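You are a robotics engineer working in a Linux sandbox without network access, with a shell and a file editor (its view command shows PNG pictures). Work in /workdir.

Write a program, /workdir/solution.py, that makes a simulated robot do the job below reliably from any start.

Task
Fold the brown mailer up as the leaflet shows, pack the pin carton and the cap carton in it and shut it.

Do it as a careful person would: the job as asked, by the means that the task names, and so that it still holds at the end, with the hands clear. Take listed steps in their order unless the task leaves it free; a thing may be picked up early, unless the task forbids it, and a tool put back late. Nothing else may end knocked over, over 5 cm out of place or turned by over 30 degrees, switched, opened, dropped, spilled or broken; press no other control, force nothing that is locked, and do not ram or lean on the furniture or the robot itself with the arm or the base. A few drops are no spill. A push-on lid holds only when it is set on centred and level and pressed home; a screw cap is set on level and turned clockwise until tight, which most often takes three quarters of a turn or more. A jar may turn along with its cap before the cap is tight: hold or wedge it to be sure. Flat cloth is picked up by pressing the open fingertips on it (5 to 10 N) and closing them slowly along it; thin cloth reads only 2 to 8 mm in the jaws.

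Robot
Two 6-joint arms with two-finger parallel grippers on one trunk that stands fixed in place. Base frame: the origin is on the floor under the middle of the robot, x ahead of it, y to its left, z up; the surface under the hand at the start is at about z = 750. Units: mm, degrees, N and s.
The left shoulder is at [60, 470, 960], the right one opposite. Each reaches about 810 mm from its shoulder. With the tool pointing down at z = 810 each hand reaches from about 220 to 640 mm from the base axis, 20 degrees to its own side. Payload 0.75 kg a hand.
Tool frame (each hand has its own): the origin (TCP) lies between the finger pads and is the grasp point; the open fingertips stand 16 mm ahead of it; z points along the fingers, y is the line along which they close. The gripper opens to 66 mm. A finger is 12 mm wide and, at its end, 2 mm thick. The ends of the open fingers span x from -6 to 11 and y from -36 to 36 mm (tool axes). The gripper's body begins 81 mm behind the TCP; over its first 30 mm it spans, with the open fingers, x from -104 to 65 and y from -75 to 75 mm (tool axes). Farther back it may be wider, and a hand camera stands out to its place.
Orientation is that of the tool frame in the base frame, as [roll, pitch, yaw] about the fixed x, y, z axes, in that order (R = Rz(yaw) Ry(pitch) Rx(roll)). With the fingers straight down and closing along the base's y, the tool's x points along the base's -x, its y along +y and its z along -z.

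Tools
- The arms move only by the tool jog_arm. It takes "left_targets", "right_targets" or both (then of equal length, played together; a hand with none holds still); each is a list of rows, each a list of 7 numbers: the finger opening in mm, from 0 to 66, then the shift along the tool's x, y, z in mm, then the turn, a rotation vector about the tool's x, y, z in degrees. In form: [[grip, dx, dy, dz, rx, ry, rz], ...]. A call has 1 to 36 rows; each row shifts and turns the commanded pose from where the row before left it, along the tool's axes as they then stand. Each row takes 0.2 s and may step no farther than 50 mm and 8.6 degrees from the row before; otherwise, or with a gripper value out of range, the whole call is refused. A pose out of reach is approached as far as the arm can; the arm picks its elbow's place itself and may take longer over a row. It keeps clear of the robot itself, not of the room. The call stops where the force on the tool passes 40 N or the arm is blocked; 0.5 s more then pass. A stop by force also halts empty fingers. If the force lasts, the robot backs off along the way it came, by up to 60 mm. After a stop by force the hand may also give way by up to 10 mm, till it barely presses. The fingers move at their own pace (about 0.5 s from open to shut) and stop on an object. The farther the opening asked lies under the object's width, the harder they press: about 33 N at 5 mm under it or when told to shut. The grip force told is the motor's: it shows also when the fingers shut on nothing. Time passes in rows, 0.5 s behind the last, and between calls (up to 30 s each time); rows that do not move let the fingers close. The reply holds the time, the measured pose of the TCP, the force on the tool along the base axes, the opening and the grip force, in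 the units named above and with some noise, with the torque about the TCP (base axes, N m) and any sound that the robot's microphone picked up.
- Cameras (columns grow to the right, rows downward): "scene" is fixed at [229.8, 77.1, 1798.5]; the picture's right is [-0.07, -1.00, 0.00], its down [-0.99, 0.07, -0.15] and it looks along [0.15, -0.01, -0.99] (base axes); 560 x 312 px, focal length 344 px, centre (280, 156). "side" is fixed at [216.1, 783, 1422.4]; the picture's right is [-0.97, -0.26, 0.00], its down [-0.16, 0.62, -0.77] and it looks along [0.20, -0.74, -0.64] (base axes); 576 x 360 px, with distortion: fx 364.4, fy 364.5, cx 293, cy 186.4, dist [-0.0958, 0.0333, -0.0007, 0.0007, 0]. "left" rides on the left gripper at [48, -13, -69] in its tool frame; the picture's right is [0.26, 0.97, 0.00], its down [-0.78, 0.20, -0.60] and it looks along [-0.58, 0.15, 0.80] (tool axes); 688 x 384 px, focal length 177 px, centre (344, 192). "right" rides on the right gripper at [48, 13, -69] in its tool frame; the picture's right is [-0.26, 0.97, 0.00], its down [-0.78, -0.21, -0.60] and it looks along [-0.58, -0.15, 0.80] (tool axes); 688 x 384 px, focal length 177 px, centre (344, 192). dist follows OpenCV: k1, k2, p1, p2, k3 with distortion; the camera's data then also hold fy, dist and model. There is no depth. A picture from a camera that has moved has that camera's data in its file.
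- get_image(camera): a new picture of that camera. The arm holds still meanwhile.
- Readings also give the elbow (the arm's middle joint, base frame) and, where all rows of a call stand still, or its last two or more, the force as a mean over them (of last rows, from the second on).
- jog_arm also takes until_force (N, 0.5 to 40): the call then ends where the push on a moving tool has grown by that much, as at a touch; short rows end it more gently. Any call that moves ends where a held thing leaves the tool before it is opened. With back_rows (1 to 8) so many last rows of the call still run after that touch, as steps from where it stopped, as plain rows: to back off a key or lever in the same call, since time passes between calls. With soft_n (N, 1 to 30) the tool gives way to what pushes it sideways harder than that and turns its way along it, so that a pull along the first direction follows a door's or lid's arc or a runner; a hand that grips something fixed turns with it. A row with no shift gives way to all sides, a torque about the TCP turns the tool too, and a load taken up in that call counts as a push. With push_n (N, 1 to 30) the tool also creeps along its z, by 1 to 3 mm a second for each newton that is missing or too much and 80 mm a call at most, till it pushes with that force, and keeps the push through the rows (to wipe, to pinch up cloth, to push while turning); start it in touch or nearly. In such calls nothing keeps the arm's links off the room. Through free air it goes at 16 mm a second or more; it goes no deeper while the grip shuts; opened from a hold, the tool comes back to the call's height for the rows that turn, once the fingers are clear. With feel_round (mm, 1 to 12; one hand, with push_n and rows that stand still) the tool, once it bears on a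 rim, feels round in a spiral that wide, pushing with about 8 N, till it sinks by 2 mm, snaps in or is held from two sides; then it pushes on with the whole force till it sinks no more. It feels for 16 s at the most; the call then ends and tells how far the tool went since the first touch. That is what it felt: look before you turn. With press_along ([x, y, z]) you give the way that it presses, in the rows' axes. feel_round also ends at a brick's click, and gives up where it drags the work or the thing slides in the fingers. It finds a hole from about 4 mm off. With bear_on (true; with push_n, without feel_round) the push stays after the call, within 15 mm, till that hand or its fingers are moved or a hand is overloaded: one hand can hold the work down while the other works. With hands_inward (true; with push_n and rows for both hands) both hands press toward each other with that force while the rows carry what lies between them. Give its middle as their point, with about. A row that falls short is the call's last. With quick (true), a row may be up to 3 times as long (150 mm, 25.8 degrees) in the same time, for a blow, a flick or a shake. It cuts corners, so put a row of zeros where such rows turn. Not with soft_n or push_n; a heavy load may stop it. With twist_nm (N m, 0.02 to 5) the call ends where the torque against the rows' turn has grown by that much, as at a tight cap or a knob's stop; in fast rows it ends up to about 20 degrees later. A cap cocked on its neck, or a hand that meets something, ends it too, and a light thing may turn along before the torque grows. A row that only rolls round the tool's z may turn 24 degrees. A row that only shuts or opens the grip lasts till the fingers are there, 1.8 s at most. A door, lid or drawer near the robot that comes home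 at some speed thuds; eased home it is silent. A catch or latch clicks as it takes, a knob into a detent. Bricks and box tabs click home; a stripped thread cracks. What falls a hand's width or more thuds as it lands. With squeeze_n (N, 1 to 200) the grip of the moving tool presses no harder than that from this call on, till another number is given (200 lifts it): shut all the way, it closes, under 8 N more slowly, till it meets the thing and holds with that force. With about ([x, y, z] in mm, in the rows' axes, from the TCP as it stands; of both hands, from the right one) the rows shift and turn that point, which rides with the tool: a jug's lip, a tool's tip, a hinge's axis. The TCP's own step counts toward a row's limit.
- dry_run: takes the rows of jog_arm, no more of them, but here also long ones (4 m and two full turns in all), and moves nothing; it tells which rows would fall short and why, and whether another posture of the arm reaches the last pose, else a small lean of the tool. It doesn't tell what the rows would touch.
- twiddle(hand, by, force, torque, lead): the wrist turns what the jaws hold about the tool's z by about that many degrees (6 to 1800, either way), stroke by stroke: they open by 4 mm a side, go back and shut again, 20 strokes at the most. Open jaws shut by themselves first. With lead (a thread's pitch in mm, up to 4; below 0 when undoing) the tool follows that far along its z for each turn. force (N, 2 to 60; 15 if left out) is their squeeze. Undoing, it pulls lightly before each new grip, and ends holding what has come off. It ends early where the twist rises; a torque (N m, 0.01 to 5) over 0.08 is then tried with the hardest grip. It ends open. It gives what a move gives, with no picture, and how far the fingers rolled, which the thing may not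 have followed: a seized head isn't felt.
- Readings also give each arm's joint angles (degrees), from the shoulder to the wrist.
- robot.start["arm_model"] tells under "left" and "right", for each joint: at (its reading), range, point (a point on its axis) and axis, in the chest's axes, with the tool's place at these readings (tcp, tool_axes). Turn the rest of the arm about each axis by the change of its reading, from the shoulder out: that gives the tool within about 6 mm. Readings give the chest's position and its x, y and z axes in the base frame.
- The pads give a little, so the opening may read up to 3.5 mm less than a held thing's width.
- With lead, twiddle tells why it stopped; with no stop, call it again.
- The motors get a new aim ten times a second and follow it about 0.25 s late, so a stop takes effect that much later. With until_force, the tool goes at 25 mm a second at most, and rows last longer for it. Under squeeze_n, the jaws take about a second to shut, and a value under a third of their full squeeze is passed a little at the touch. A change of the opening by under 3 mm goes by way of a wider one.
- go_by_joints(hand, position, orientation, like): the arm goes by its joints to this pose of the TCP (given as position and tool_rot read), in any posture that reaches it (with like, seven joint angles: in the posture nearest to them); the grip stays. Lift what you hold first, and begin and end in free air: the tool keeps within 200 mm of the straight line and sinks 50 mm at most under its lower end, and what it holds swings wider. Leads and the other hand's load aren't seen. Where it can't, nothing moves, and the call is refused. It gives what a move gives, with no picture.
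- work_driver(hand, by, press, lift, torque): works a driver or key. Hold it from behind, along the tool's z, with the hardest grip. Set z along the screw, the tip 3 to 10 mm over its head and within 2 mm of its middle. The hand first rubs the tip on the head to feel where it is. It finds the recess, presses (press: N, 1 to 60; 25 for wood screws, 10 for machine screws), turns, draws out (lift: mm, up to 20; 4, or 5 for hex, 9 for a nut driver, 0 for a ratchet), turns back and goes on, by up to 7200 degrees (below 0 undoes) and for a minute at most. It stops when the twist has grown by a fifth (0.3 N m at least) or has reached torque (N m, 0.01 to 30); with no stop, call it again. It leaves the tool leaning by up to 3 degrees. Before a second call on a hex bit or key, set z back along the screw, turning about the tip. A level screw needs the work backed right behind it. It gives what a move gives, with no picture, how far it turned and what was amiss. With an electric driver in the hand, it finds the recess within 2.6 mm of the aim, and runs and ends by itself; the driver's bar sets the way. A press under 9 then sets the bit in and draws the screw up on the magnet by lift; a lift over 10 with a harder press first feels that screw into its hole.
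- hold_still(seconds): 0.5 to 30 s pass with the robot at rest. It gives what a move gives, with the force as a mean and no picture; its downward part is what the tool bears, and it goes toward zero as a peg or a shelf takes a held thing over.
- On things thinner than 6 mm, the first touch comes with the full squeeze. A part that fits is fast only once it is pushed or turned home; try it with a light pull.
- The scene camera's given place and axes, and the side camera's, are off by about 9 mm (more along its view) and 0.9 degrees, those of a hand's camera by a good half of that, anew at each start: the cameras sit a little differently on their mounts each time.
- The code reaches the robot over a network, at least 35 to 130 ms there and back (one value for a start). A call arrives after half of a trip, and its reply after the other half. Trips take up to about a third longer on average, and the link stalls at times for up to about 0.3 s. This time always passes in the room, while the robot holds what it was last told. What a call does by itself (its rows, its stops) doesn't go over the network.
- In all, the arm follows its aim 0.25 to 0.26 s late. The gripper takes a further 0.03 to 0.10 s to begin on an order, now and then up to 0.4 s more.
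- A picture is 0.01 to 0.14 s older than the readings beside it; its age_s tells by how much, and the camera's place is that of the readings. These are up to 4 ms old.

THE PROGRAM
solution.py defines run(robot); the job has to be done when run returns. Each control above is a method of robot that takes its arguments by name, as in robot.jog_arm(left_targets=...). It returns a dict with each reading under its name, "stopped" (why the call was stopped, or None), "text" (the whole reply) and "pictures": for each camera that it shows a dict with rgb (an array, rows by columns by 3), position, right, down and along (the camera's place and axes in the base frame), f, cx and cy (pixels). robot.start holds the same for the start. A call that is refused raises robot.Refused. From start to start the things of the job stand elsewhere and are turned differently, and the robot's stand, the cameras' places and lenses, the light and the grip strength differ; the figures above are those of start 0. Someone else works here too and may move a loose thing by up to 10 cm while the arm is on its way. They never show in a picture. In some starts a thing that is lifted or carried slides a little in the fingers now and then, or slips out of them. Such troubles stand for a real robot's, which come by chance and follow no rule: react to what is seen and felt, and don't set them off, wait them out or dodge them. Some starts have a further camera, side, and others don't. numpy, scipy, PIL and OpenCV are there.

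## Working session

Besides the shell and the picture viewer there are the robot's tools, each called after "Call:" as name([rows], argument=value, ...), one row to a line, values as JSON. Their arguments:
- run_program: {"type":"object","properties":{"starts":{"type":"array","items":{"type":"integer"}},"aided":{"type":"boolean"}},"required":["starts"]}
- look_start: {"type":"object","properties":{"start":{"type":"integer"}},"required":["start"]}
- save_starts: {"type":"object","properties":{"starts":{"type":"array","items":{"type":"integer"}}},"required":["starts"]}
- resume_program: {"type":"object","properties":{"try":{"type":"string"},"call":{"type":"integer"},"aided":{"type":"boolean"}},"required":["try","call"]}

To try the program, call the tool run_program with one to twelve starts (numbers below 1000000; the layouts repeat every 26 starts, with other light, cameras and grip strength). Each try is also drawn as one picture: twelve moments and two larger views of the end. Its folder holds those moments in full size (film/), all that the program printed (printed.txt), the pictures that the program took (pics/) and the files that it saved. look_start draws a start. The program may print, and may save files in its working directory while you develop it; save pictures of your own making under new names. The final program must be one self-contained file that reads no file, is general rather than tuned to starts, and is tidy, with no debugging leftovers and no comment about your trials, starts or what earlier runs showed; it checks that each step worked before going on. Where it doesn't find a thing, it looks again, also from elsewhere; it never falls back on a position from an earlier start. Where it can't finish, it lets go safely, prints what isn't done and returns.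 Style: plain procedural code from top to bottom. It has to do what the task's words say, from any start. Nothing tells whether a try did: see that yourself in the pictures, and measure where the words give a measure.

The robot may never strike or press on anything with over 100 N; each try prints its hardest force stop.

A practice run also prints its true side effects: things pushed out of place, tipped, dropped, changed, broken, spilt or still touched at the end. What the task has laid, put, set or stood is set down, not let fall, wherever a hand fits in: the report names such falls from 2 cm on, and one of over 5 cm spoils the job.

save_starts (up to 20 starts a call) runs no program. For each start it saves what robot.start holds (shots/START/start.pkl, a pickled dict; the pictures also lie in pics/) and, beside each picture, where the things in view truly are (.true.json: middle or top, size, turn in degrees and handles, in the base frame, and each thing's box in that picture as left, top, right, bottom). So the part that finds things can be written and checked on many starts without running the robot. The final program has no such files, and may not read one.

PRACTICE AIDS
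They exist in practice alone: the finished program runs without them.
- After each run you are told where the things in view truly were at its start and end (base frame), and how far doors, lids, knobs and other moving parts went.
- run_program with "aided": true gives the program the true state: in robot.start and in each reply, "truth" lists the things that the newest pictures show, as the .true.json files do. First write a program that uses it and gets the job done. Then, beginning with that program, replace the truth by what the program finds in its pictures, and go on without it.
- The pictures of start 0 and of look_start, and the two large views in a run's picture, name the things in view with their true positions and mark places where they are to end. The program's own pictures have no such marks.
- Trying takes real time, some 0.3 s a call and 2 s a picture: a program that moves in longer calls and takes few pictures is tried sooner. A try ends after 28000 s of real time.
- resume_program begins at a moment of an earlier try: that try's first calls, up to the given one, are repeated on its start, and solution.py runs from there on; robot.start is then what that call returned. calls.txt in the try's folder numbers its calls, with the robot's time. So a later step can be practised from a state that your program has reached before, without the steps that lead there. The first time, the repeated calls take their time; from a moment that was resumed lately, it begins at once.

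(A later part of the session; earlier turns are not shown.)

View /workdir/view/ends_080_hand.png

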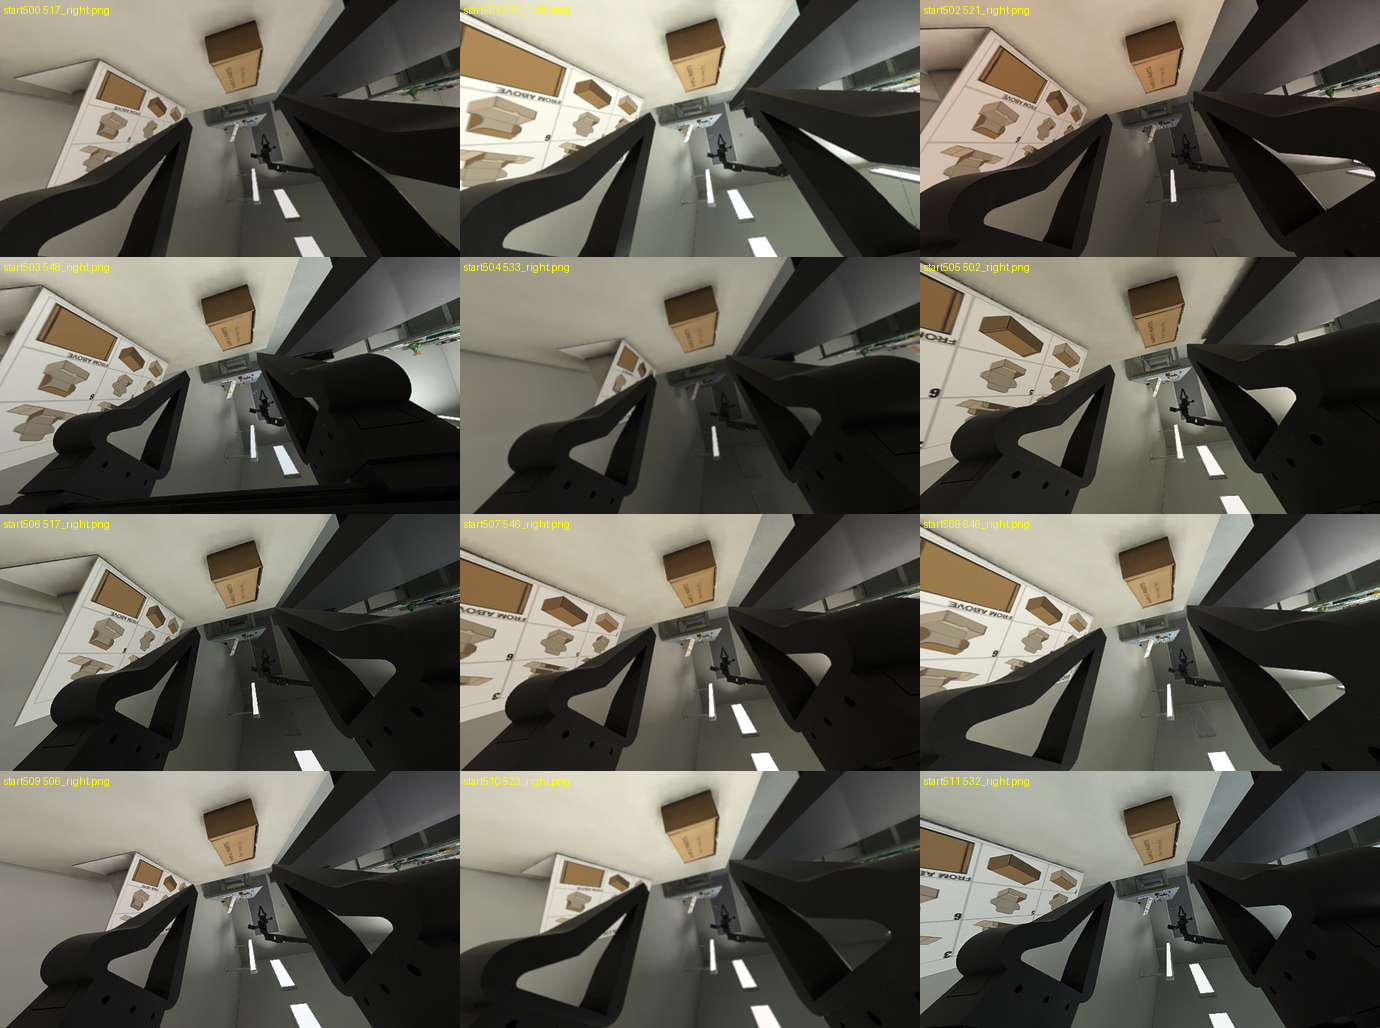

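View /workdir/view/ends_080_scene.png

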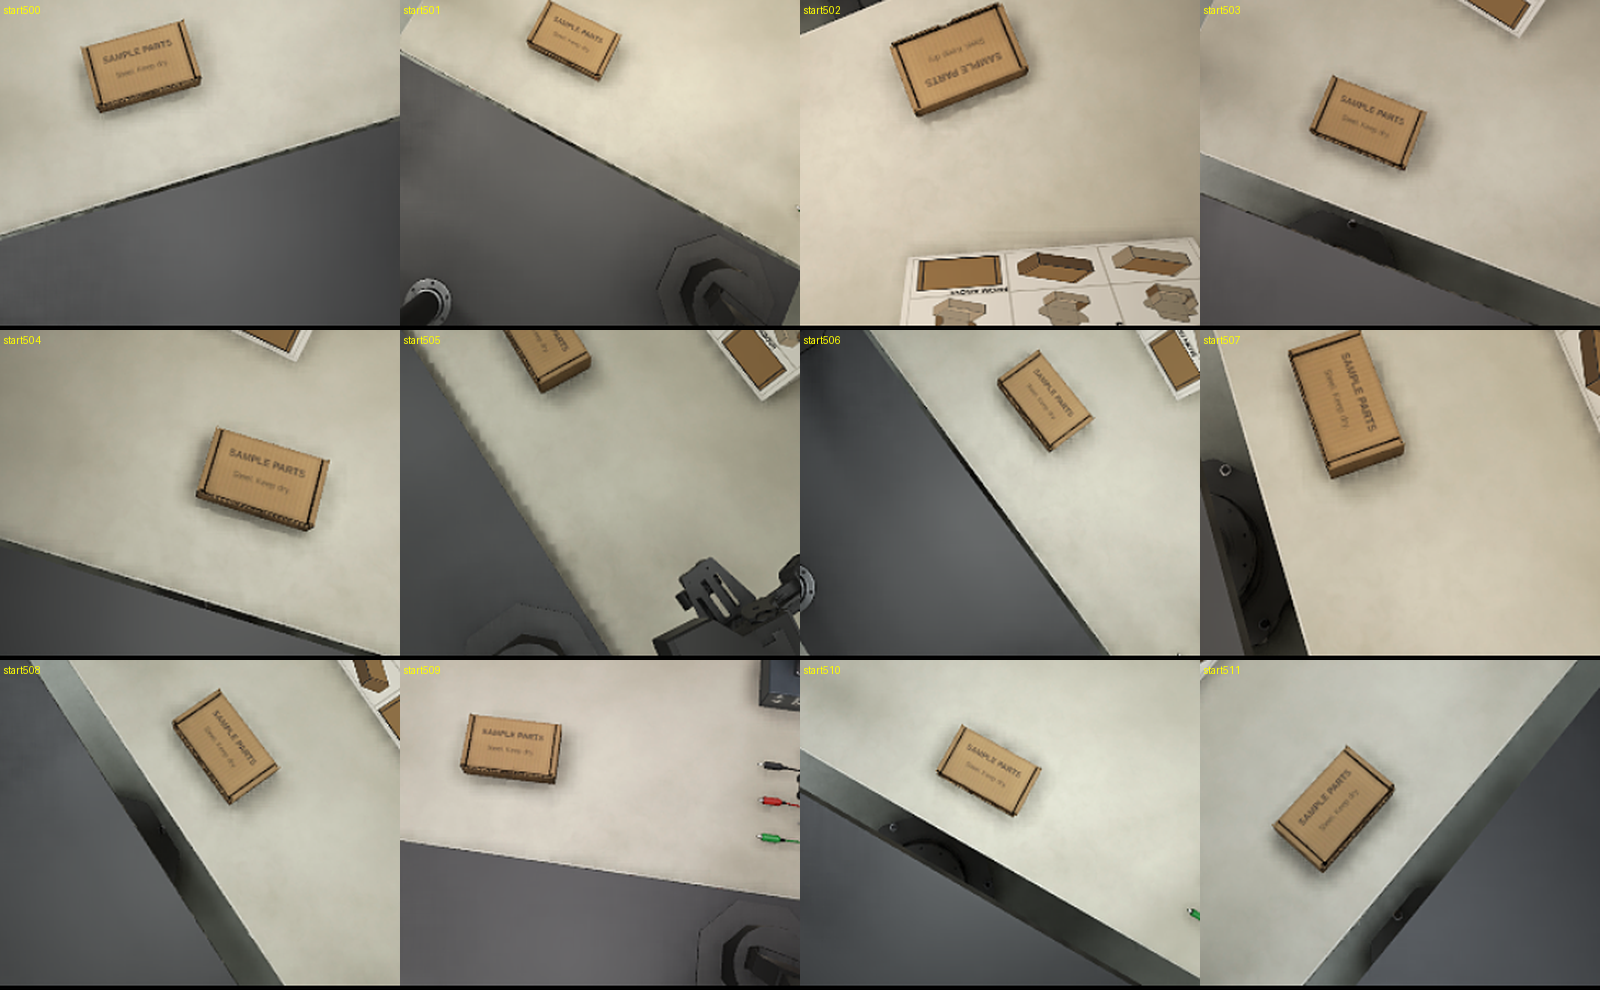

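Call:
run_program(starts=[512,513,514,515,516,517,518,519,520,521,522,523])

```text
start 512: the program ran to its end; ended at 1190 s after 477 calls; force stops 0; side effects: none; picture: runs/081_start512/film.png
truly, at the start (base frame, mm): brown mailer middle [378.0, 11.0, 751.0], turned -61.0 degrees; pin carton middle [554.0, 363.0, 758.0], turned 123.0 degrees; brown mailer inside top [381.0, 13.0, 753.0], turned -61.0 degrees; cap carton middle [473.0, -344.0, 759.0], turned 52.0 degrees; brown mailer left wall top middle [304.0, 143.0, 751.0], turned to -0.0 degrees (shut 90.0, open 0.0); brown mailer left outer wall middle [320.0, 114.0, 751.0], turned to -0.0 degrees (shut 90.0, open 0.0); brown mailer left inner wall middle [289.0, 171.0, 751.0], turned to -0.0 degrees (shut 90.0, open 0.0); brown mailer left back ear middle [395.0, 143.0, 751.0], turned to 0.0 degrees (shut 90.0, open 0.0); brown mailer left front ear middle [256.0, 66.0, 751.0], turned to -0.0 degrees (shut 90.0, open 0.0); brown mailer left lid wing middle [470.0, 175.0, 751.0], turned to 0.0 degrees (shut 90.0, open 0.0); brown mailer back wall middle [449.0, 50.0, 751.0], turned to -0.0 degrees (shut 90.0, open 0.0); brown mailer front wall middle [307.0, -28.0, 751.0], turned to 0.0 degrees (shut 90.0, open 0.0); brown mailer lid middle [518.0, 89.0, 751.0], turned to -0.0 degrees (shut 90.0, open 0.0); brown mailer right front ear middle [360.0, -122.0, 751.0], turned to -0.0 degrees (shut 90.0, open 0.0); brown mailer right back ear middle [499.0, -45.0, 751.0], turned to 0.0 degrees (shut 90.0, open 0.0); brown mailer right outer wall middle [435.0, -92.0, 751.0], turned to -0.0 degrees (shut 90.0, open 0.0)
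truly, at the end (base frame, mm): brown mailer middle [397.0, -4.0, 751.0], turned -90.0 degrees; pin carton middle [396.0, 27.0, 761.0], turned -1.0 degrees; brown mailer inside top [401.0, -4.0, 753.0], turned -90.0 degrees; cap carton middle [396.0, -38.0, 762.0], turned 179.0 degrees; green plug middle [345.0, -505.0, 757.0], turned -90.0 degrees; white plug middle [381.0, -583.0, 757.0], turned -90.0 degrees; red plug middle [417.0, -505.0, 757.0], turned -90.0 degrees; blue plug middle [453.0, -585.0, 757.0], turned -90.0 degrees; black plug middle [489.0, -503.0, 757.0], turned -90.0 degrees; yellow plug middle [525.0, -585.0, 757.0], turned -90.0 degrees
truly, parts that move: brown mailer left wall top turns from 90 (shut) to 0 (open) degrees: -0 at the start, -0.1 to 98.5 on the way, 92.4 at the end; brown mailer left outer wall turns from 90 (shut) to 0 (open) degrees: -0 at the start, -0.1 to 90.4 on the way, 89.5 at the end; brown mailer left inner wall turns from 90 (shut) to 0 (open) degrees: -0 at the start, -0 to 112.5 on the way, 86.9 at the end; brown mailer left back ear turns from 90 (shut) to 0 (open) degrees: 0 at the start, -35.7 to 143.8 on the way, 89.5 at the end; brown mailer left front ear turns from 90 (shut) to 0 (open) degrees: -0 at the start, -14.5 to 145.6 on the way, 89.4 at the end; brown mailer left lid wing turns from 90 (shut) to 0 (open) degrees: 0 at the start, 0 to 155.2 on the way, 91.9 at the end; brown mailer back wall turns from 90 (shut) to 0 (open) degrees: -0 at the start, -0 to 150.1 on the way, 91.3 at the end; brown mailer front wall turns from 90 (shut) to 0 (open) degrees: 0 at the start, 0 to 141.8 on the way, 84.6 at the end
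The mailer is folded, packed and shut.

start 513: the program ran to its end; ended at 1211 s after 467 calls; force stops 0; side effects: none; picture: runs/081_start513/film.png
truly, at the start (base frame, mm): brown mailer middle [360.0, 138.0, 751.0], turned -97.0 degrees; pin carton middle [527.0, 322.0, 758.0], turned 124.0 degrees; brown mailer inside top [364.0, 137.0, 753.0], turned -97.0 degrees; cap carton middle [332.0, -237.0, 759.0], turned -78.0 degrees; brown mailer left inner wall middle [383.0, 319.0, 751.0], turned to -0.0 degrees (shut 90.0, open 0.0); brown mailer left wall top middle [379.0, 287.0, 751.0], turned to -0.0 degrees (shut 90.0, open 0.0); brown mailer left outer wall middle [374.0, 255.0, 751.0], turned to -0.0 degrees (shut 90.0, open 0.0); brown mailer left back ear middle [452.0, 234.0, 751.0], turned to 0.0 degrees (shut 90.0, open 0.0); brown mailer left front ear middle [294.0, 254.0, 751.0], turned to -0.0 degrees (shut 90.0, open 0.0); brown mailer right inner wall middle [336.0, -44.0, 751.0], turned to -0.0 degrees (shut 90.0, open 0.0); brown mailer right wall top middle [340.0, -12.0, 751.0], turned to -0.0 degrees (shut 90.0, open 0.0); brown mailer left lid wing middle [531.0, 215.0, 751.0], turned to 0.0 degrees (shut 90.0, open 0.0); brown mailer right front ear middle [267.0, 41.0, 751.0], turned to -0.0 degrees (shut 90.0, open 0.0); brown mailer right outer wall middle [345.0, 21.0, 751.0], turned to -0.0 degrees (shut 90.0, open 0.0); brown mailer back wall middle [440.0, 127.0, 751.0], turned to -0.0 degrees (shut 90.0, open 0.0); brown mailer front wall middle [279.0, 148.0, 751.0], turned to 0.0 degrees (shut 90.0, open 0.0)
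truly, at the end (base frame, mm): brown mailer middle [392.0, -3.0, 751.0], turned -90.0 degrees; pin carton middle [389.0, 24.0, 761.0], turned -2.0 degrees; brown mailer inside top [396.0, -3.0, 753.0], turned -90.0 degrees; cap carton middle [394.0, -39.0, 762.0], turned 0.0 degrees; white plug middle [331.0, -533.0, 757.0], turned -90.0 degrees; green plug middle [295.0, -455.0, 757.0], turned -90.0 degrees; red plug middle [367.0, -455.0, 757.0], turned -90.0 degrees; blue plug middle [403.0, -535.0, 757.0], turned -90.0 degrees; black plug middle [439.0, -453.0, 757.0], turned -90.0 degrees; yellow plug middle [475.0, -535.0, 757.0], turned -90.0 degrees
truly, parts that move: brown mailer left inner wall turns from 90 (shut) to 0 (open) degrees: -0 at the start, -0 to 112.9 on the way, 87.4 at the end; brown mailer left wall top turns from 90 (shut) to 0 (open) degrees: -0 at the start, -0 to 98.2 on the way, 91.8 at the end; brown mailer left outer wall turns from 90 (shut) to 0 (open) degrees: -0 at the start, -0.1 to 90.4 on the way, 89.5 at the end; brown mailer left back ear turns from 90 (shut) to 0 (open) degrees: 0 at the start, -28.3 to 144.3 on the way, 89.5 at the end; brown mailer left front ear turns from 90 (shut) to 0 (open) degrees: -0 at the start, -7.8 to 146.4 on the way, 89.4 at the end; brown mailer right inner wall turns from 90 (shut) to 0 (open) degrees: -0 at the start, -0.2 to 112.1 on the way, 93.9 at the end; brown mailer right wall top turns from 90 (shut) to 0 (open) degrees: -0 at the start, -0.6 to 98 on the way, 85.4 at the end; brown mailer left lid wing turns from 90 (shut) to 0 (open) degrees: 0 at the start, 0 to 158.2 on the way, 89 at the end
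The mailer is folded, packed and shut.

start 514: the program ran to its end; ended at 1241 s after 497 calls; force stops 0; side effects: none; picture: runs/081_start514/film.png
truly, at the start (base frame, mm): brown mailer middle [374.0, -95.0, 751.0], turned -100.0 degrees; pin carton middle [306.0, 254.0, 758.0], turned -84.0 degrees; brown mailer inside top [377.0, -96.0, 753.0], turned -100.0 degrees; cap carton middle [452.0, -442.0, 759.0], turned 51.0 degrees; brown mailer left front ear middle [314.0, 25.0, 751.0], turned to -0.0 degrees (shut 90.0, open 0.0); brown mailer left wall top middle [400.0, 53.0, 751.0], turned to -0.0 degrees (shut 90.0, open 0.0); brown mailer left outer wall middle [394.0, 21.0, 751.0], turned to -0.0 degrees (shut 90.0, open 0.0); brown mailer left inner wall middle [406.0, 85.0, 751.0], turned to -0.0 degrees (shut 90.0, open 0.0); brown mailer left back ear middle [471.0, -3.0, 751.0], turned to 0.0 degrees (shut 90.0, open 0.0); brown mailer front wall middle [294.0, -81.0, 751.0], turned to 0.0 degrees (shut 90.0, open 0.0); brown mailer back wall middle [453.0, -109.0, 751.0], turned to -0.0 degrees (shut 90.0, open 0.0); brown mailer right wall top middle [347.0, -244.0, 751.0], turned to -0.0 degrees (shut 90.0, open 0.0); brown mailer right inner wall middle [341.0, -275.0, 751.0], turned to -0.0 degrees (shut 90.0, open 0.0); brown mailer right outer wall middle [353.0, -211.0, 751.0], turned to -0.0 degrees (shut 90.0, open 0.0); brown mailer left lid wing middle [549.0, -27.0, 751.0], turned to 0.0 degrees (shut 90.0, open 0.0); brown mailer right front ear middle [276.0, -187.0, 751.0], turned to -0.0 degrees (shut 90.0, open 0.0)
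truly, at the end (base frame, mm): brown mailer middle [379.0, 6.0, 751.0], turned -90.0 degrees; pin carton middle [380.0, 37.0, 761.0], turned -180.0 degrees; brown mailer inside top [383.0, 5.0, 753.0], turned -90.0 degrees; cap carton middle [377.0, -27.0, 762.0], turned 179.0 degrees; green plug middle [345.0, -605.0, 757.0], turned -90.0 degrees; red plug middle [417.0, -605.0, 757.0], turned -90.0 degrees; white plug middle [381.0, -683.0, 757.0], turned -90.0 degrees; black plug middle [489.0, -603.0, 757.0], turned -90.0 degrees; blue plug middle [453.0, -685.0, 757.0], turned -90.0 degrees; yellow plug middle [525.0, -685.0, 757.0], turned -90.0 degrees
truly, parts that move: brown mailer left front ear turns from 90 (shut) to 0 (open) degrees: -0 at the start, -9.2 to 145.1 on the way, 89.4 at the end; brown mailer left wall top turns from 90 (shut) to 0 (open) degrees: -0 at the start, -0.2 to 98.2 on the way, 92.8 at the end; brown mailer left outer wall turns from 90 (shut) to 0 (open) degrees: -0 at the start, -0.1 to 90.4 on the way, 89.5 at the end; brown mailer left inner wall turns from 90 (shut) to 0 (open) degrees: -0 at the start, -0.2 to 109.5 on the way, 86.5 at the end; brown mailer left back ear turns from 90 (shut) to 0 (open) degrees: 0 at the start, -31.5 to 146.4 on the way, 89.5 at the end; brown mailer front wall turns from 90 (shut) to 0 (open) degrees: 0 at the start, 0 to 139.3 on the way, 85.6 at the end; brown mailer back wall turns from 90 (shut) to 0 (open) degrees: -0 at the start, -0.1 to 149.1 on the way, 91.3 at the end; brown mailer right wall top turns from 90 (shut) to 0 (open) degrees: -0 at the start, -0.5 to 99.5 on the way, 89 at the end
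Trying to roll the right side wall over: the front wall slid in the fingers that hold it
Trying to pack the cap carton: the cap carton has moved
The mailer is folded, packed and shut.

start 515: the program ran to its end; ended at 1247 s after 506 calls; force stops 0; side effects: none; picture: runs/081_start515/film.png
truly, at the start (base frame, mm): brown mailer middle [406.0, -31.0, 751.0], turned -115.0 degrees; pin carton middle [399.0, 242.0, 758.0], turned 170.0 degrees; brown mailer inside top [410.0, -33.0, 753.0], turned -115.0 degrees; cap carton middle [419.0, -391.0, 759.0], turned -177.0 degrees; brown mailer left front ear middle [379.0, 100.0, 751.0], turned to -0.0 degrees (shut 90.0, open 0.0); brown mailer front wall middle [333.0, 3.0, 751.0], turned to 0.0 degrees (shut 90.0, open 0.0); brown mailer left outer wall middle [455.0, 76.0, 751.0], turned to -0.0 degrees (shut 90.0, open 0.0); brown mailer left wall top middle [469.0, 106.0, 751.0], turned to -0.0 degrees (shut 90.0, open 0.0); brown mailer left inner wall middle [482.0, 135.0, 751.0], turned to -0.0 degrees (shut 90.0, open 0.0); brown mailer right inner wall middle [330.0, -197.0, 751.0], turned to -0.0 degrees (shut 90.0, open 0.0); brown mailer right wall top middle [343.0, -168.0, 751.0], turned to -0.0 degrees (shut 90.0, open 0.0); brown mailer right outer wall middle [357.0, -138.0, 751.0], turned to -0.0 degrees (shut 90.0, open 0.0); brown mailer right back ear middle [433.0, -162.0, 751.0], turned to 0.0 degrees (shut 90.0, open 0.0); brown mailer right front ear middle [289.0, -95.0, 751.0], turned to -0.0 degrees (shut 90.0, open 0.0); brown mailer left back ear middle [523.0, 33.0, 751.0], turned to 0.0 degrees (shut 90.0, open 0.0); brown mailer right lid wing middle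 [511.0, -188.0, 751.0], turned to 0.0 degrees (shut 90.0, open 0.0)
truly, at the end (base frame, mm): brown mailer middle [390.0, 5.0, 751.0], turned -88.0 degrees; pin carton middle [390.0, 39.0, 761.0], turned 1.0 degrees; cap carton middle [389.0, -28.0, 762.0], turned 2.0 degrees; green plug middle [395.0, -605.0, 757.0], turned -90.0 degrees; red plug middle [467.0, -605.0, 757.0], turned -90.0 degrees; black plug middle [539.0, -603.0, 757.0], turned -90.0 degrees; blue plug middle [503.0, -685.0, 757.0], turned -90.0 degrees; yellow plug middle [575.0, -685.0, 757.0], turned -90.0 degrees
truly, parts that move: brown mailer left front ear turns from 90 (shut) to 0 (open) degrees: -0 at the start, -17.7 to 148.1 on the way, 89.4 at the end; brown mailer front wall turns from 90 (shut) to 0 (open) degrees: 0 at the start, 0 to 142.7 on the way, 85.8 at the end; brown mailer left outer wall turns from 90 (shut) to 0 (open) degrees: -0 at the start, -0.1 to 90.4 on the way, 89.5 at the end; brown mailer left wall top turns from 90 (shut) to 0 (open) degrees: -0 at the start, -0 to 99.3 on the way, 92.3 at the end; brown mailer left inner wall turns from 90 (shut) to 0 (open) degrees: -0 at the start, -0 to 111.4 on the way, 87 at the end; brown mailer right inner wall turns from 90 (shut) to 0 (open) degrees: -0 at the start, -0.4 to 109.8 on the way, 87 at the end; brown mailer right wall top turns from 90 (shut) to 0 (open) degrees: -0 at the start, -0.8 to 99.5 on the way, 92.3 at the end; brown mailer right outer wall turns from 90 (shut) to 0 (open) degrees: -0 at the start, -1.6 to 90.4 on the way, 89.5 at the end
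Trying to pack the cap carton: the cap carton has moved
The mailer is folded, packed and shut.

start 516: the program ran to its end; ended at 1200 s after 470 calls; force stops 0; side effects: none; picture: runs/081_start516/film.png
truly, at the start (base frame, mm): brown mailer middle [370.0, -129.0, 751.0], turned -109.0 degrees; pin carton middle [535.0, 178.0, 758.0], turned 156.0 degrees; brown mailer inside top [374.0, -130.0, 753.0], turned -109.0 degrees; cap carton middle [441.0, -466.0, 759.0], turned -136.0 degrees; brown mailer left front ear middle [330.0, -1.0, 751.0], turned to -0.0 degrees (shut 90.0, open 0.0); brown mailer left outer wall middle [409.0, -17.0, 751.0], turned to -0.0 degrees (shut 90.0, open 0.0); brown mailer left wall top middle [420.0, 14.0, 751.0], turned to -0.0 degrees (shut 90.0, open 0.0); brown mailer left inner wall middle [430.0, 44.0, 751.0], turned to -0.0 degrees (shut 90.0, open 0.0); brown mailer front wall middle [294.0, -102.0, 751.0], turned to 0.0 degrees (shut 90.0, open 0.0); brown mailer left back ear middle [481.0, -53.0, 751.0], turned to 0.0 degrees (shut 90.0, open 0.0); brown mailer back wall middle [447.0, -155.0, 751.0], turned to -0.0 degrees (shut 90.0, open 0.0); brown mailer left lid wing middle [554.0, -88.0, 751.0], turned to 0.0 degrees (shut 90.0, open 0.0); brown mailer right front ear middle [260.0, -204.0, 751.0], turned to -0.0 degrees (shut 90.0, open 0.0); brown mailer right outer wall middle [332.0, -240.0, 751.0], turned to -0.0 degrees (shut 90.0, open 0.0); brown mailer lid middle [522.0, -181.0, 751.0], turned to -0.0 degrees (shut 90.0, open 0.0); brown mailer right back ear middle [410.0, -256.0, 751.0], turned to 0.0 degrees (shut 90.0, open 0.0)
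truly, at the end (base frame, mm): brown mailer middle [394.0, 10.0, 751.0], turned -90.0 degrees; pin carton middle [393.0, 40.0, 761.0], turned 0.0 degrees; brown mailer inside top [398.0, 10.0, 753.0], turned -90.0 degrees; cap carton middle [395.0, -26.0, 762.0], turned 2.0 degrees; green plug middle [345.0, -655.0, 757.0], turned -90.0 degrees; red plug middle [417.0, -655.0, 757.0], turned -90.0 degrees; white plug middle [381.0, -733.0, 757.0], turned -90.0 degrees; black plug middle [489.0, -653.0, 757.0], turned -90.0 degrees; blue plug middle [453.0, -735.0, 757.0], turned -90.0 degrees; yellow plug middle [525.0, -735.0, 757.0], turned -90.0 degrees
truly, parts that move: brown mailer left front ear turns from 90 (shut) to 0 (open) degrees: -0 at the start, -6.8 to 138 on the way, 89.4 at the end; brown mailer left outer wall turns from 90 (shut) to 0 (open) degrees: -0 at the start, -0.1 to 90.4 on the way, 89.5 at the end; brown mailer left wall top turns from 90 (shut) to 0 (open) degrees: -0 at the start, -0 to 98.9 on the way, 88.8 at the end; brown mailer left inner wall turns from 90 (shut) to 0 (open) degrees: -0 at the start, -0 to 112 on the way, 90.5 at the end; brown mailer front wall turns from 90 (shut) to 0 (open) degrees: 0 at the start, 0 to 138.1 on the way, 85.5 at the end; brown mailer left back ear turns from 90 (shut) to 0 (open) degrees: 0 at the start, -42.4 to 143.4 on the way, 89.5 at the end; brown mailer back wall turns from 90 (shut) to 0 (open) degrees: -0 at the start, -0 to 151.8 on the way, 91.3 at the end; brown mailer left lid wing turns from 90 (shut) to 0 (open) degrees: 0 at the start, 0 to 151.8 on the way, 89 at the end
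The mailer is folded, packed and shut.

start 517: the program ran to its end; ended at 1194 s after 485 calls; force stops 0; side effects: none; picture: runs/081_start517/film.png
truly, at the start (base frame, mm): brown mailer middle [371.0, 30.0, 751.0], turned -86.0 degrees; pin carton middle [373.0, 335.0, 758.0], turned -93.0 degrees; brown mailer inside top [375.0, 30.0, 753.0], turned -86.0 degrees; cap carton middle [301.0, -339.0, 759.0], turned -11.0 degrees; brown mailer left front ear middle [284.0, 132.0, 751.0], turned to -0.0 degrees (shut 90.0, open 0.0); brown mailer left outer wall middle [363.0, 147.0, 751.0], turned to -0.0 degrees (shut 90.0, open 0.0); brown mailer left wall top middle [360.0, 180.0, 751.0], turned to -0.0 degrees (shut 90.0, open 0.0); brown mailer left inner wall middle [358.0, 212.0, 751.0], turned to -0.0 degrees (shut 90.0, open 0.0); brown mailer right inner wall middle [383.0, -153.0, 751.0], turned to -0.0 degrees (shut 90.0, open 0.0); brown mailer right wall top middle [381.0, -121.0, 751.0], turned to -0.0 degrees (shut 90.0, open 0.0); brown mailer right front ear middle [299.0, -83.0, 751.0], turned to -0.0 degrees (shut 90.0, open 0.0); brown mailer right outer wall middle [379.0, -88.0, 751.0], turned to -0.0 degrees (shut 90.0, open 0.0); brown mailer front wall middle [290.0, 24.0, 751.0], turned to 0.0 degrees (shut 90.0, open 0.0); brown mailer left back ear middle [443.0, 142.0, 751.0], turned to 0.0 degrees (shut 90.0, open 0.0); brown mailer back wall middle [452.0, 35.0, 751.0], turned to -0.0 degrees (shut 90.0, open 0.0); brown mailer right back ear middle [457.0, -72.0, 751.0], turned to 0.0 degrees (shut 90.0, open 0.0)
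truly, at the end (base frame, mm): brown mailer middle [389.0, 8.0, 751.0], turned -89.0 degrees; pin carton middle [390.0, 38.0, 761.0], turned -179.0 degrees; brown mailer inside top [393.0, 8.0, 753.0], turned -89.0 degrees; cap carton middle [391.0, -26.0, 762.0], turned 1.0 degrees; green plug middle [295.0, -555.0, 757.0], turned -90.0 degrees; red plug middle [367.0, -555.0, 757.0], turned -90.0 degrees; white plug middle [331.0, -633.0, 757.0], turned -90.0 degrees; black plug middle [439.0, -553.0, 757.0], turned -90.0 degrees; blue plug middle [403.0, -635.0, 757.0], turned -90.0 degrees; yellow plug middle [475.0, -635.0, 757.0], turned -90.0 degrees
truly, parts that move: brown mailer left front ear turns from 90 (shut) to 0 (open) degrees: -0 at the start, -10.8 to 142.2 on the way, 89.4 at the end; brown mailer left outer wall turns from 90 (shut) to 0 (open) degrees: -0 at the start, -0.1 to 90.4 on the way, 89.5 at the end; brown mailer left wall top turns from 90 (shut) to 0 (open) degrees: -0 at the start, -0 to 99.3 on the way, 92.9 at the end; brown mailer left inner wall turns from 90 (shut) to 0 (open) degrees: -0 at the start, -0 to 105.4 on the way, 86.4 at the end; brown mailer right inner wall turns from 90 (shut) to 0 (open) degrees: -0 at the start, -0.2 to 112 on the way, 87.4 at the end; brown mailer right wall top turns from 90 (shut) to 0 (open) degrees: -0 at the start, -0.5 to 98.5 on the way, 91.9 at the end; brown mailer right front ear turns from 90 (shut) to 0 (open) degrees: -0 at the start, -10.8 to 144.2 on the way, 89.4 at the end; brown mailer right outer wall turns from 90 (shut) to 0 (open) degrees: -0 at the start, -1.5 to 90.4 on the way, 89.5 at the end
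The mailer is folded, packed and shut.

start 518: the program ran to its end; ended at 1292 s after 524 calls; force stops 1, the hardest at 40 N; side effects: none; picture: runs/081_start518/film.png
truly, at the start (base frame, mm): brown mailer middle [346.0, 37.0, 751.0], turned -116.0 degrees; pin carton middle [424.0, 312.0, 758.0], turned -14.0 degrees; brown mailer inside top [349.0, 35.0, 753.0], turned -116.0 degrees; cap carton middle [383.0, -277.0, 759.0], turned -119.0 degrees; brown mailer left wall top middle [411.0, 173.0, 751.0], turned to -0.0 degrees (shut 90.0, open 0.0); brown mailer left outer wall middle [396.0, 143.0, 751.0], turned to -0.0 degrees (shut 90.0, open 0.0); brown mailer left inner wall middle [424.0, 202.0, 751.0], turned to -0.0 degrees (shut 90.0, open 0.0); brown mailer left front ear middle [320.0, 168.0, 751.0], turned to -0.0 degrees (shut 90.0, open 0.0); brown mailer left back ear middle [464.0, 100.0, 751.0], turned to 0.0 degrees (shut 90.0, open 0.0); brown mailer front wall middle [273.0, 72.0, 751.0], turned to 0.0 degrees (shut 90.0, open 0.0); brown mailer right back ear middle [371.0, -94.0, 751.0], turned to 0.0 degrees (shut 90.0, open 0.0); brown mailer right wall top middle [281.0, -99.0, 751.0], turned to -0.0 degrees (shut 90.0, open 0.0); brown mailer right inner wall middle [267.0, -128.0, 751.0], turned to -0.0 degrees (shut 90.0, open 0.0); brown mailer right outer wall middle [295.0, -70.0, 751.0], turned to -0.0 degrees (shut 90.0, open 0.0); brown mailer back wall middle [419.0, 2.0, 751.0], turned to -0.0 degrees (shut 90.0, open 0.0); brown mailer left lid wing middle [533.0, 56.0, 751.0], turned to 0.0 degrees (shut 90.0, open 0.0)
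truly, at the end (base frame, mm): brown mailer middle [384.0, 7.0, 751.0], turned -92.0 degrees; pin carton middle [387.0, 38.0, 761.0], turned 1.0 degrees; brown mailer inside top [388.0, 7.0, 753.0], turned -92.0 degrees; cap carton middle [382.0, -26.0, 762.0], turned -1.0 degrees; green plug middle [345.0, -505.0, 757.0], turned -90.0 degrees; white plug middle [381.0, -583.0, 757.0], turned -90.0 degrees; red plug middle [417.0, -505.0, 757.0], turned -90.0 degrees; blue plug middle [453.0, -585.0, 757.0], turned -90.0 degrees; black plug middle [489.0, -503.0, 757.0], turned -90.0 degrees; yellow plug middle [525.0, -585.0, 757.0], turned -90.0 degrees
truly, parts that move: brown mailer left wall top turns from 90 (shut) to 0 (open) degrees: -0 at the start, -0.2 to 98.2 on the way, 90.1 at the end; brown mailer left outer wall turns from 90 (shut) to 0 (open) degrees: -0 at the start, -0.1 to 90.4 on the way, 89.5 at the end; brown mailer left inner wall turns from 90 (shut) to 0 (open) degrees: -0 at the start, -0.3 to 119.8 on the way, 89.2 at the end; brown mailer left front ear turns from 90 (shut) to 0 (open) degrees: -0 at the start, -11 to 141.8 on the way, 89.4 at the end; brown mailer left back ear turns from 90 (shut) to 0 (open) degrees: 0 at the start, -27.8 to 140.7 on the way, 89.5 at the end; brown mailer front wall turns from 90 (shut) to 0 (open) degrees: 0 at the start, 0 to 140.1 on the way, 84.4 at the end; brown mailer right back ear turns from 90 (shut) to 0 (open) degrees: 0 at the start, -27.8 to 141.5 on the way, 89.5 at the end; brown mailer right wall top turns from 90 (shut) to 0 (open) degrees: -0 at the start, -0.4 to 98 on the way, 91.7 at the end
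Trying to roll the right side wall over: stopped in row 10 (right hand): the force on the tool passed its limit at 40 N (the readings are from after the stop); the commanded pose is now the measured one
The mailer is folded, packed and shut.

start 519: the program ran to its end; ended at 1206 s after 480 calls; force stops 0; side effects: none; picture: runs/081_start519/film.png
truly, at the start (base frame, mm): brown mailer middle [347.0, -86.0, 751.0], turned -55.0 degrees; pin carton middle [380.0, 179.0, 758.0], turned 20.0 degrees; brown mailer inside top [351.0, -84.0, 753.0], turned -55.0 degrees; cap carton middle [339.0, -471.0, 759.0], turned 53.0 degrees; brown mailer right front ear middle [343.0, -220.0, 751.0], turned to -0.0 degrees (shut 90.0, open 0.0); brown mailer right inner wall middle [451.0, -237.0, 751.0], turned to -0.0 degrees (shut 90.0, open 0.0); brown mailer left back ear middle [352.0, 47.0, 751.0], turned to 0.0 degrees (shut 90.0, open 0.0); brown mailer right wall top middle [433.0, -211.0, 751.0], turned to -0.0 degrees (shut 90.0, open 0.0); brown mailer right outer wall middle [414.0, -183.0, 751.0], turned to -0.0 degrees (shut 90.0, open 0.0); brown mailer left outer wall middle [281.0, 11.0, 751.0], turned to -0.0 degrees (shut 90.0, open 0.0); brown mailer left lid wing middle [424.0, 86.0, 751.0], turned to 0.0 degrees (shut 90.0, open 0.0); brown mailer left wall top middle [262.0, 38.0, 751.0], turned to -0.0 degrees (shut 90.0, open 0.0); brown mailer left inner wall middle [244.0, 64.0, 751.0], turned to -0.0 degrees (shut 90.0, open 0.0); brown mailer back wall middle [414.0, -40.0, 751.0], turned to -0.0 degrees (shut 90.0, open 0.0); brown mailer lid middle [480.0, 5.0, 751.0], turned to -0.0 degrees (shut 90.0, open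 0.0); brown mailer front wall middle [281.0, -132.0, 751.0], turned to 0.0 degrees (shut 90.0, open 0.0)
truly, at the end (base frame, mm): brown mailer middle [405.0, -18.0, 751.0], turned -91.0 degrees; pin carton middle [408.0, 18.0, 761.0], turned -2.0 degrees; brown mailer inside top [409.0, -18.0, 753.0], turned -91.0 degrees; cap carton middle [403.0, -50.0, 762.0], turned 178.0 degrees; green plug middle [295.0, -655.0, 757.0], turned -90.0 degrees; red plug middle [367.0, -655.0, 757.0], turned -90.0 degrees; black plug middle [439.0, -653.0, 757.0], turned -90.0 degrees; white plug middle [331.0, -733.0, 757.0], turned -90.0 degrees; blue plug middle [403.0, -735.0, 757.0], turned -90.0 degrees; yellow plug middle [475.0, -735.0, 757.0], turned -90.0 degrees
truly, parts that move: brown mailer right front ear turns from 90 (shut) to 0 (open) degrees: -0 at the start, -12.7 to 143.4 on the way, 89.4 at the end; brown mailer right inner wall turns from 90 (shut) to 0 (open) degrees: -0 at the start, -0.2 to 112.7 on the way, 86.5 at the end; brown mailer left back ear turns from 90 (shut) to 0 (open) degrees: 0 at the start, -32.2 to 146.1 on the way, 86.1 at the end; brown mailer right wall top turns from 90 (shut) to 0 (open) degrees: -0 at the start, -0.6 to 98.4 on the way, 92.8 at the end; brown mailer right outer wall turns from 90 (shut) to 0 (open) degrees: -0 at the start, -1.4 to 90.4 on the way, 89.5 at the end; brown mailer left outer wall turns from 90 (shut) to 0 (open) degrees: -0 at the start, -0.1 to 90.4 on the way, 24.1 at the end; brown mailer left lid wing turns from 90 (shut) to 0 (open) degrees: 0 at the start, 0 to 154.7 on the way, 87.6 at the end; brown mailer left wall top turns from 90 (shut) to 0 (open) degrees: -0 at the start, -0.4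 to 99.2 on the way, 45.3 at the end
Trying to move the pin carton aside: the pin carton has moved
Trying to fold the right wing: the side wall is not in the fingers
Trying to fold the right wing: the side wall is not in the fingers
Trying to fold the right wing: the side wall is not in the fingers
Trying to fold the right wing: the side wall is not in the fingers
Trying to fold the right wing: the side wall is not in the fingers
Trying to fold the right wing: the side wall is not in the fingers
Not done: fold the right wing; shut the lid

start 520: the program ran to its end; ended at 1292 s after 521 calls; force stops 1, the hardest at 43 N; side effects: none; picture: runs/081_start520/film.png
truly, at the start (base frame, mm): brown mailer middle [386.0, 25.0, 751.0], turned -61.0 degrees; pin carton middle [337.0, 367.0, 758.0], turned -127.0 degrees; brown mailer inside top [390.0, 27.0, 753.0], turned -61.0 degrees; cap carton middle [390.0, -240.0, 759.0], turned -34.0 degrees; brown mailer left lid wing middle [479.0, 189.0, 751.0], turned to 0.0 degrees (shut 90.0, open 0.0); brown mailer left back ear middle [404.0, 158.0, 751.0], turned to 0.0 degrees (shut 90.0, open 0.0); brown mailer front wall middle [315.0, -14.0, 751.0], turned to 0.0 degrees (shut 90.0, open 0.0); brown mailer right front ear middle [368.0, -107.0, 751.0], turned to -0.0 degrees (shut 90.0, open 0.0); brown mailer left inner wall middle [298.0, 185.0, 751.0], turned to -0.0 degrees (shut 90.0, open 0.0); brown mailer left wall top middle [313.0, 157.0, 751.0], turned to -0.0 degrees (shut 90.0, open 0.0); brown mailer left outer wall middle [329.0, 129.0, 751.0], turned to -0.0 degrees (shut 90.0, open 0.0); brown mailer left front ear middle [265.0, 81.0, 751.0], turned to -0.0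 degrees (shut 90.0, open 0.0); brown mailer lid middle [527.0, 103.0, 751.0], turned to -0.0 degrees (shut 90.0, open 0.0); brown mailer right outer wall middle [443.0, -78.0, 751.0], turned to -0.0 degrees (shut 90.0, open 0.0); brown mailer tuck flap middle [593.0, 139.0, 751.0], turned to -0.0 degrees (shut 90.0, open 0.0); brown mailer right wall top middle [459.0, -107.0, 751.0], turned to -0.0 degrees (shut 90.0, open 0.0)
truly, at the end (base frame, mm): brown mailer middle [386.0, 6.0, 751.0], turned -91.0 degrees; pin carton middle [389.0, 45.0, 761.0], turned 175.0 degrees; brown mailer inside top [390.0, 6.0, 753.0], turned -91.0 degrees; cap carton middle [389.0, -27.0, 762.0], turned 0.0 degrees; green plug middle [295.0, -505.0, 757.0], turned -90.0 degrees; red plug middle [367.0, -505.0, 757.0], turned -90.0 degrees; white plug middle [331.0, -583.0, 757.0], turned -90.0 degrees; blue plug middle [403.0, -585.0, 757.0], turned -90.0 degrees; black plug middle [439.0, -503.0, 757.0], turned -90.0 degrees; yellow plug middle [475.0, -585.0, 757.0], turned -90.0 degrees
truly, parts that move: brown mailer left lid wing turns from 90 (shut) to 0 (open) degrees: 0 at the start, 0 to 156.6 on the way, 92.3 at the end; brown mailer left back ear turns from 90 (shut) to 0 (open) degrees: 0 at the start, -37.7 to 148.1 on the way, 89.5 at the end; brown mailer front wall turns from 90 (shut) to 0 (open) degrees: 0 at the start, 0 to 141.1 on the way, 86.7 at the end; brown mailer right front ear turns from 90 (shut) to 0 (open) degrees: -0 at the start, -13 to 145.6 on the way, 89.4 at the end; brown mailer left inner wall turns from 90 (shut) to 0 (open) degrees: -0 at the start, -4.1 to 119.7 on the way, 87.3 at the end; brown mailer left wall top turns from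 90 (shut) to 0 (open) degrees: -0 at the start, -3.7 to 99.7 on the way, 92 at the end; brown mailer left outer wall turns from 90 (shut) to 0 (open) degrees: -0 at the start, -0.1 to 90.4 on the way, 89.5 at the end; brown mailer left front ear turns from 90 (shut) to 0 (open) degrees: -0 at the start, -13 to 145.4 on the way, 89.4 at the end
Trying to roll the left side wall over: stopped in row 9 (left hand): the force on the tool passed its limit at 43 N (the readings are from after the stop); the commanded pose is now the measured one
The mailer is folded, packed and shut.

start 521: the program ran to its end; ended at 1331 s after 542 calls; force stops 0; side effects: none; picture: runs/081_start521/film.png
truly, at the start (base frame, mm): brown mailer middle [306.0, 10.0, 751.0], turned -125.0 degrees; pin carton middle [358.0, 284.0, 758.0], turned 51.0 degrees; brown mailer inside top [309.0, 8.0, 753.0], turned -125.0 degrees; cap carton middle [309.0, -301.0, 759.0], turned -175.0 degrees; brown mailer right back ear middle [310.0, -124.0, 751.0], turned to 0.0 degrees (shut 90.0, open 0.0); brown mailer left front ear middle [302.0, 143.0, 751.0], turned to -0.0 degrees (shut 90.0, open 0.0); brown mailer right lid wing middle [381.0, -163.0, 751.0], turned to 0.0 degrees (shut 90.0, open 0.0); brown mailer left outer wall middle [373.0, 107.0, 751.0], turned to -0.0 degrees (shut 90.0, open 0.0); brown mailer left wall top middle [392.0, 134.0, 751.0], turned to -0.0 degrees (shut 90.0, open 0.0); brown mailer left inner wall middle [410.0, 160.0, 751.0], turned to -0.0 degrees (shut 90.0, open 0.0); brown mailer right outer wall middle [238.0, -87.0, 751.0], turned to -0.0 degrees (shut 90.0, open 0.0); brown mailer right wall top middle [220.0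, -114.0, 751.0], turned to -0.0 degrees (shut 90.0, open 0.0); brown mailer right inner wall middle [201.0, -140.0, 751.0], turned to -0.0 degrees (shut 90.0, open 0.0); brown mailer back wall middle [372.0, -37.0, 751.0], turned to -0.0 degrees (shut 90.0, open 0.0); brown mailer front wall middle [240.0, 56.0, 751.0], turned to 0.0 degrees (shut 90.0, open 0.0); brown mailer lid middle [437.0, -82.0, 751.0], turned to -0.0 degrees (shut 90.0, open 0.0)
truly, at the end (base frame, mm): brown mailer middle [391.0, 4.0, 751.0], turned -88.0 degrees; pin carton middle [395.0, 39.0, 761.0], turned -4.0 degrees; brown mailer inside top [395.0, 5.0, 753.0], turned -88.0 degrees; cap carton middle [392.0, -28.0, 762.0], turned -178.0 degrees; green plug middle [295.0, -555.0, 757.0], turned -90.0 degrees; red plug middle [367.0, -555.0, 757.0], turned -90.0 degrees; white plug middle [331.0, -633.0, 757.0], turned -90.0 degrees; black plug middle [439.0, -553.0, 757.0], turned -90.0 degrees; blue plug middle [403.0, -635.0, 757.0], turned -90.0 degrees; yellow plug middle [475.0, -635.0, 757.0], turned -90.0 degrees
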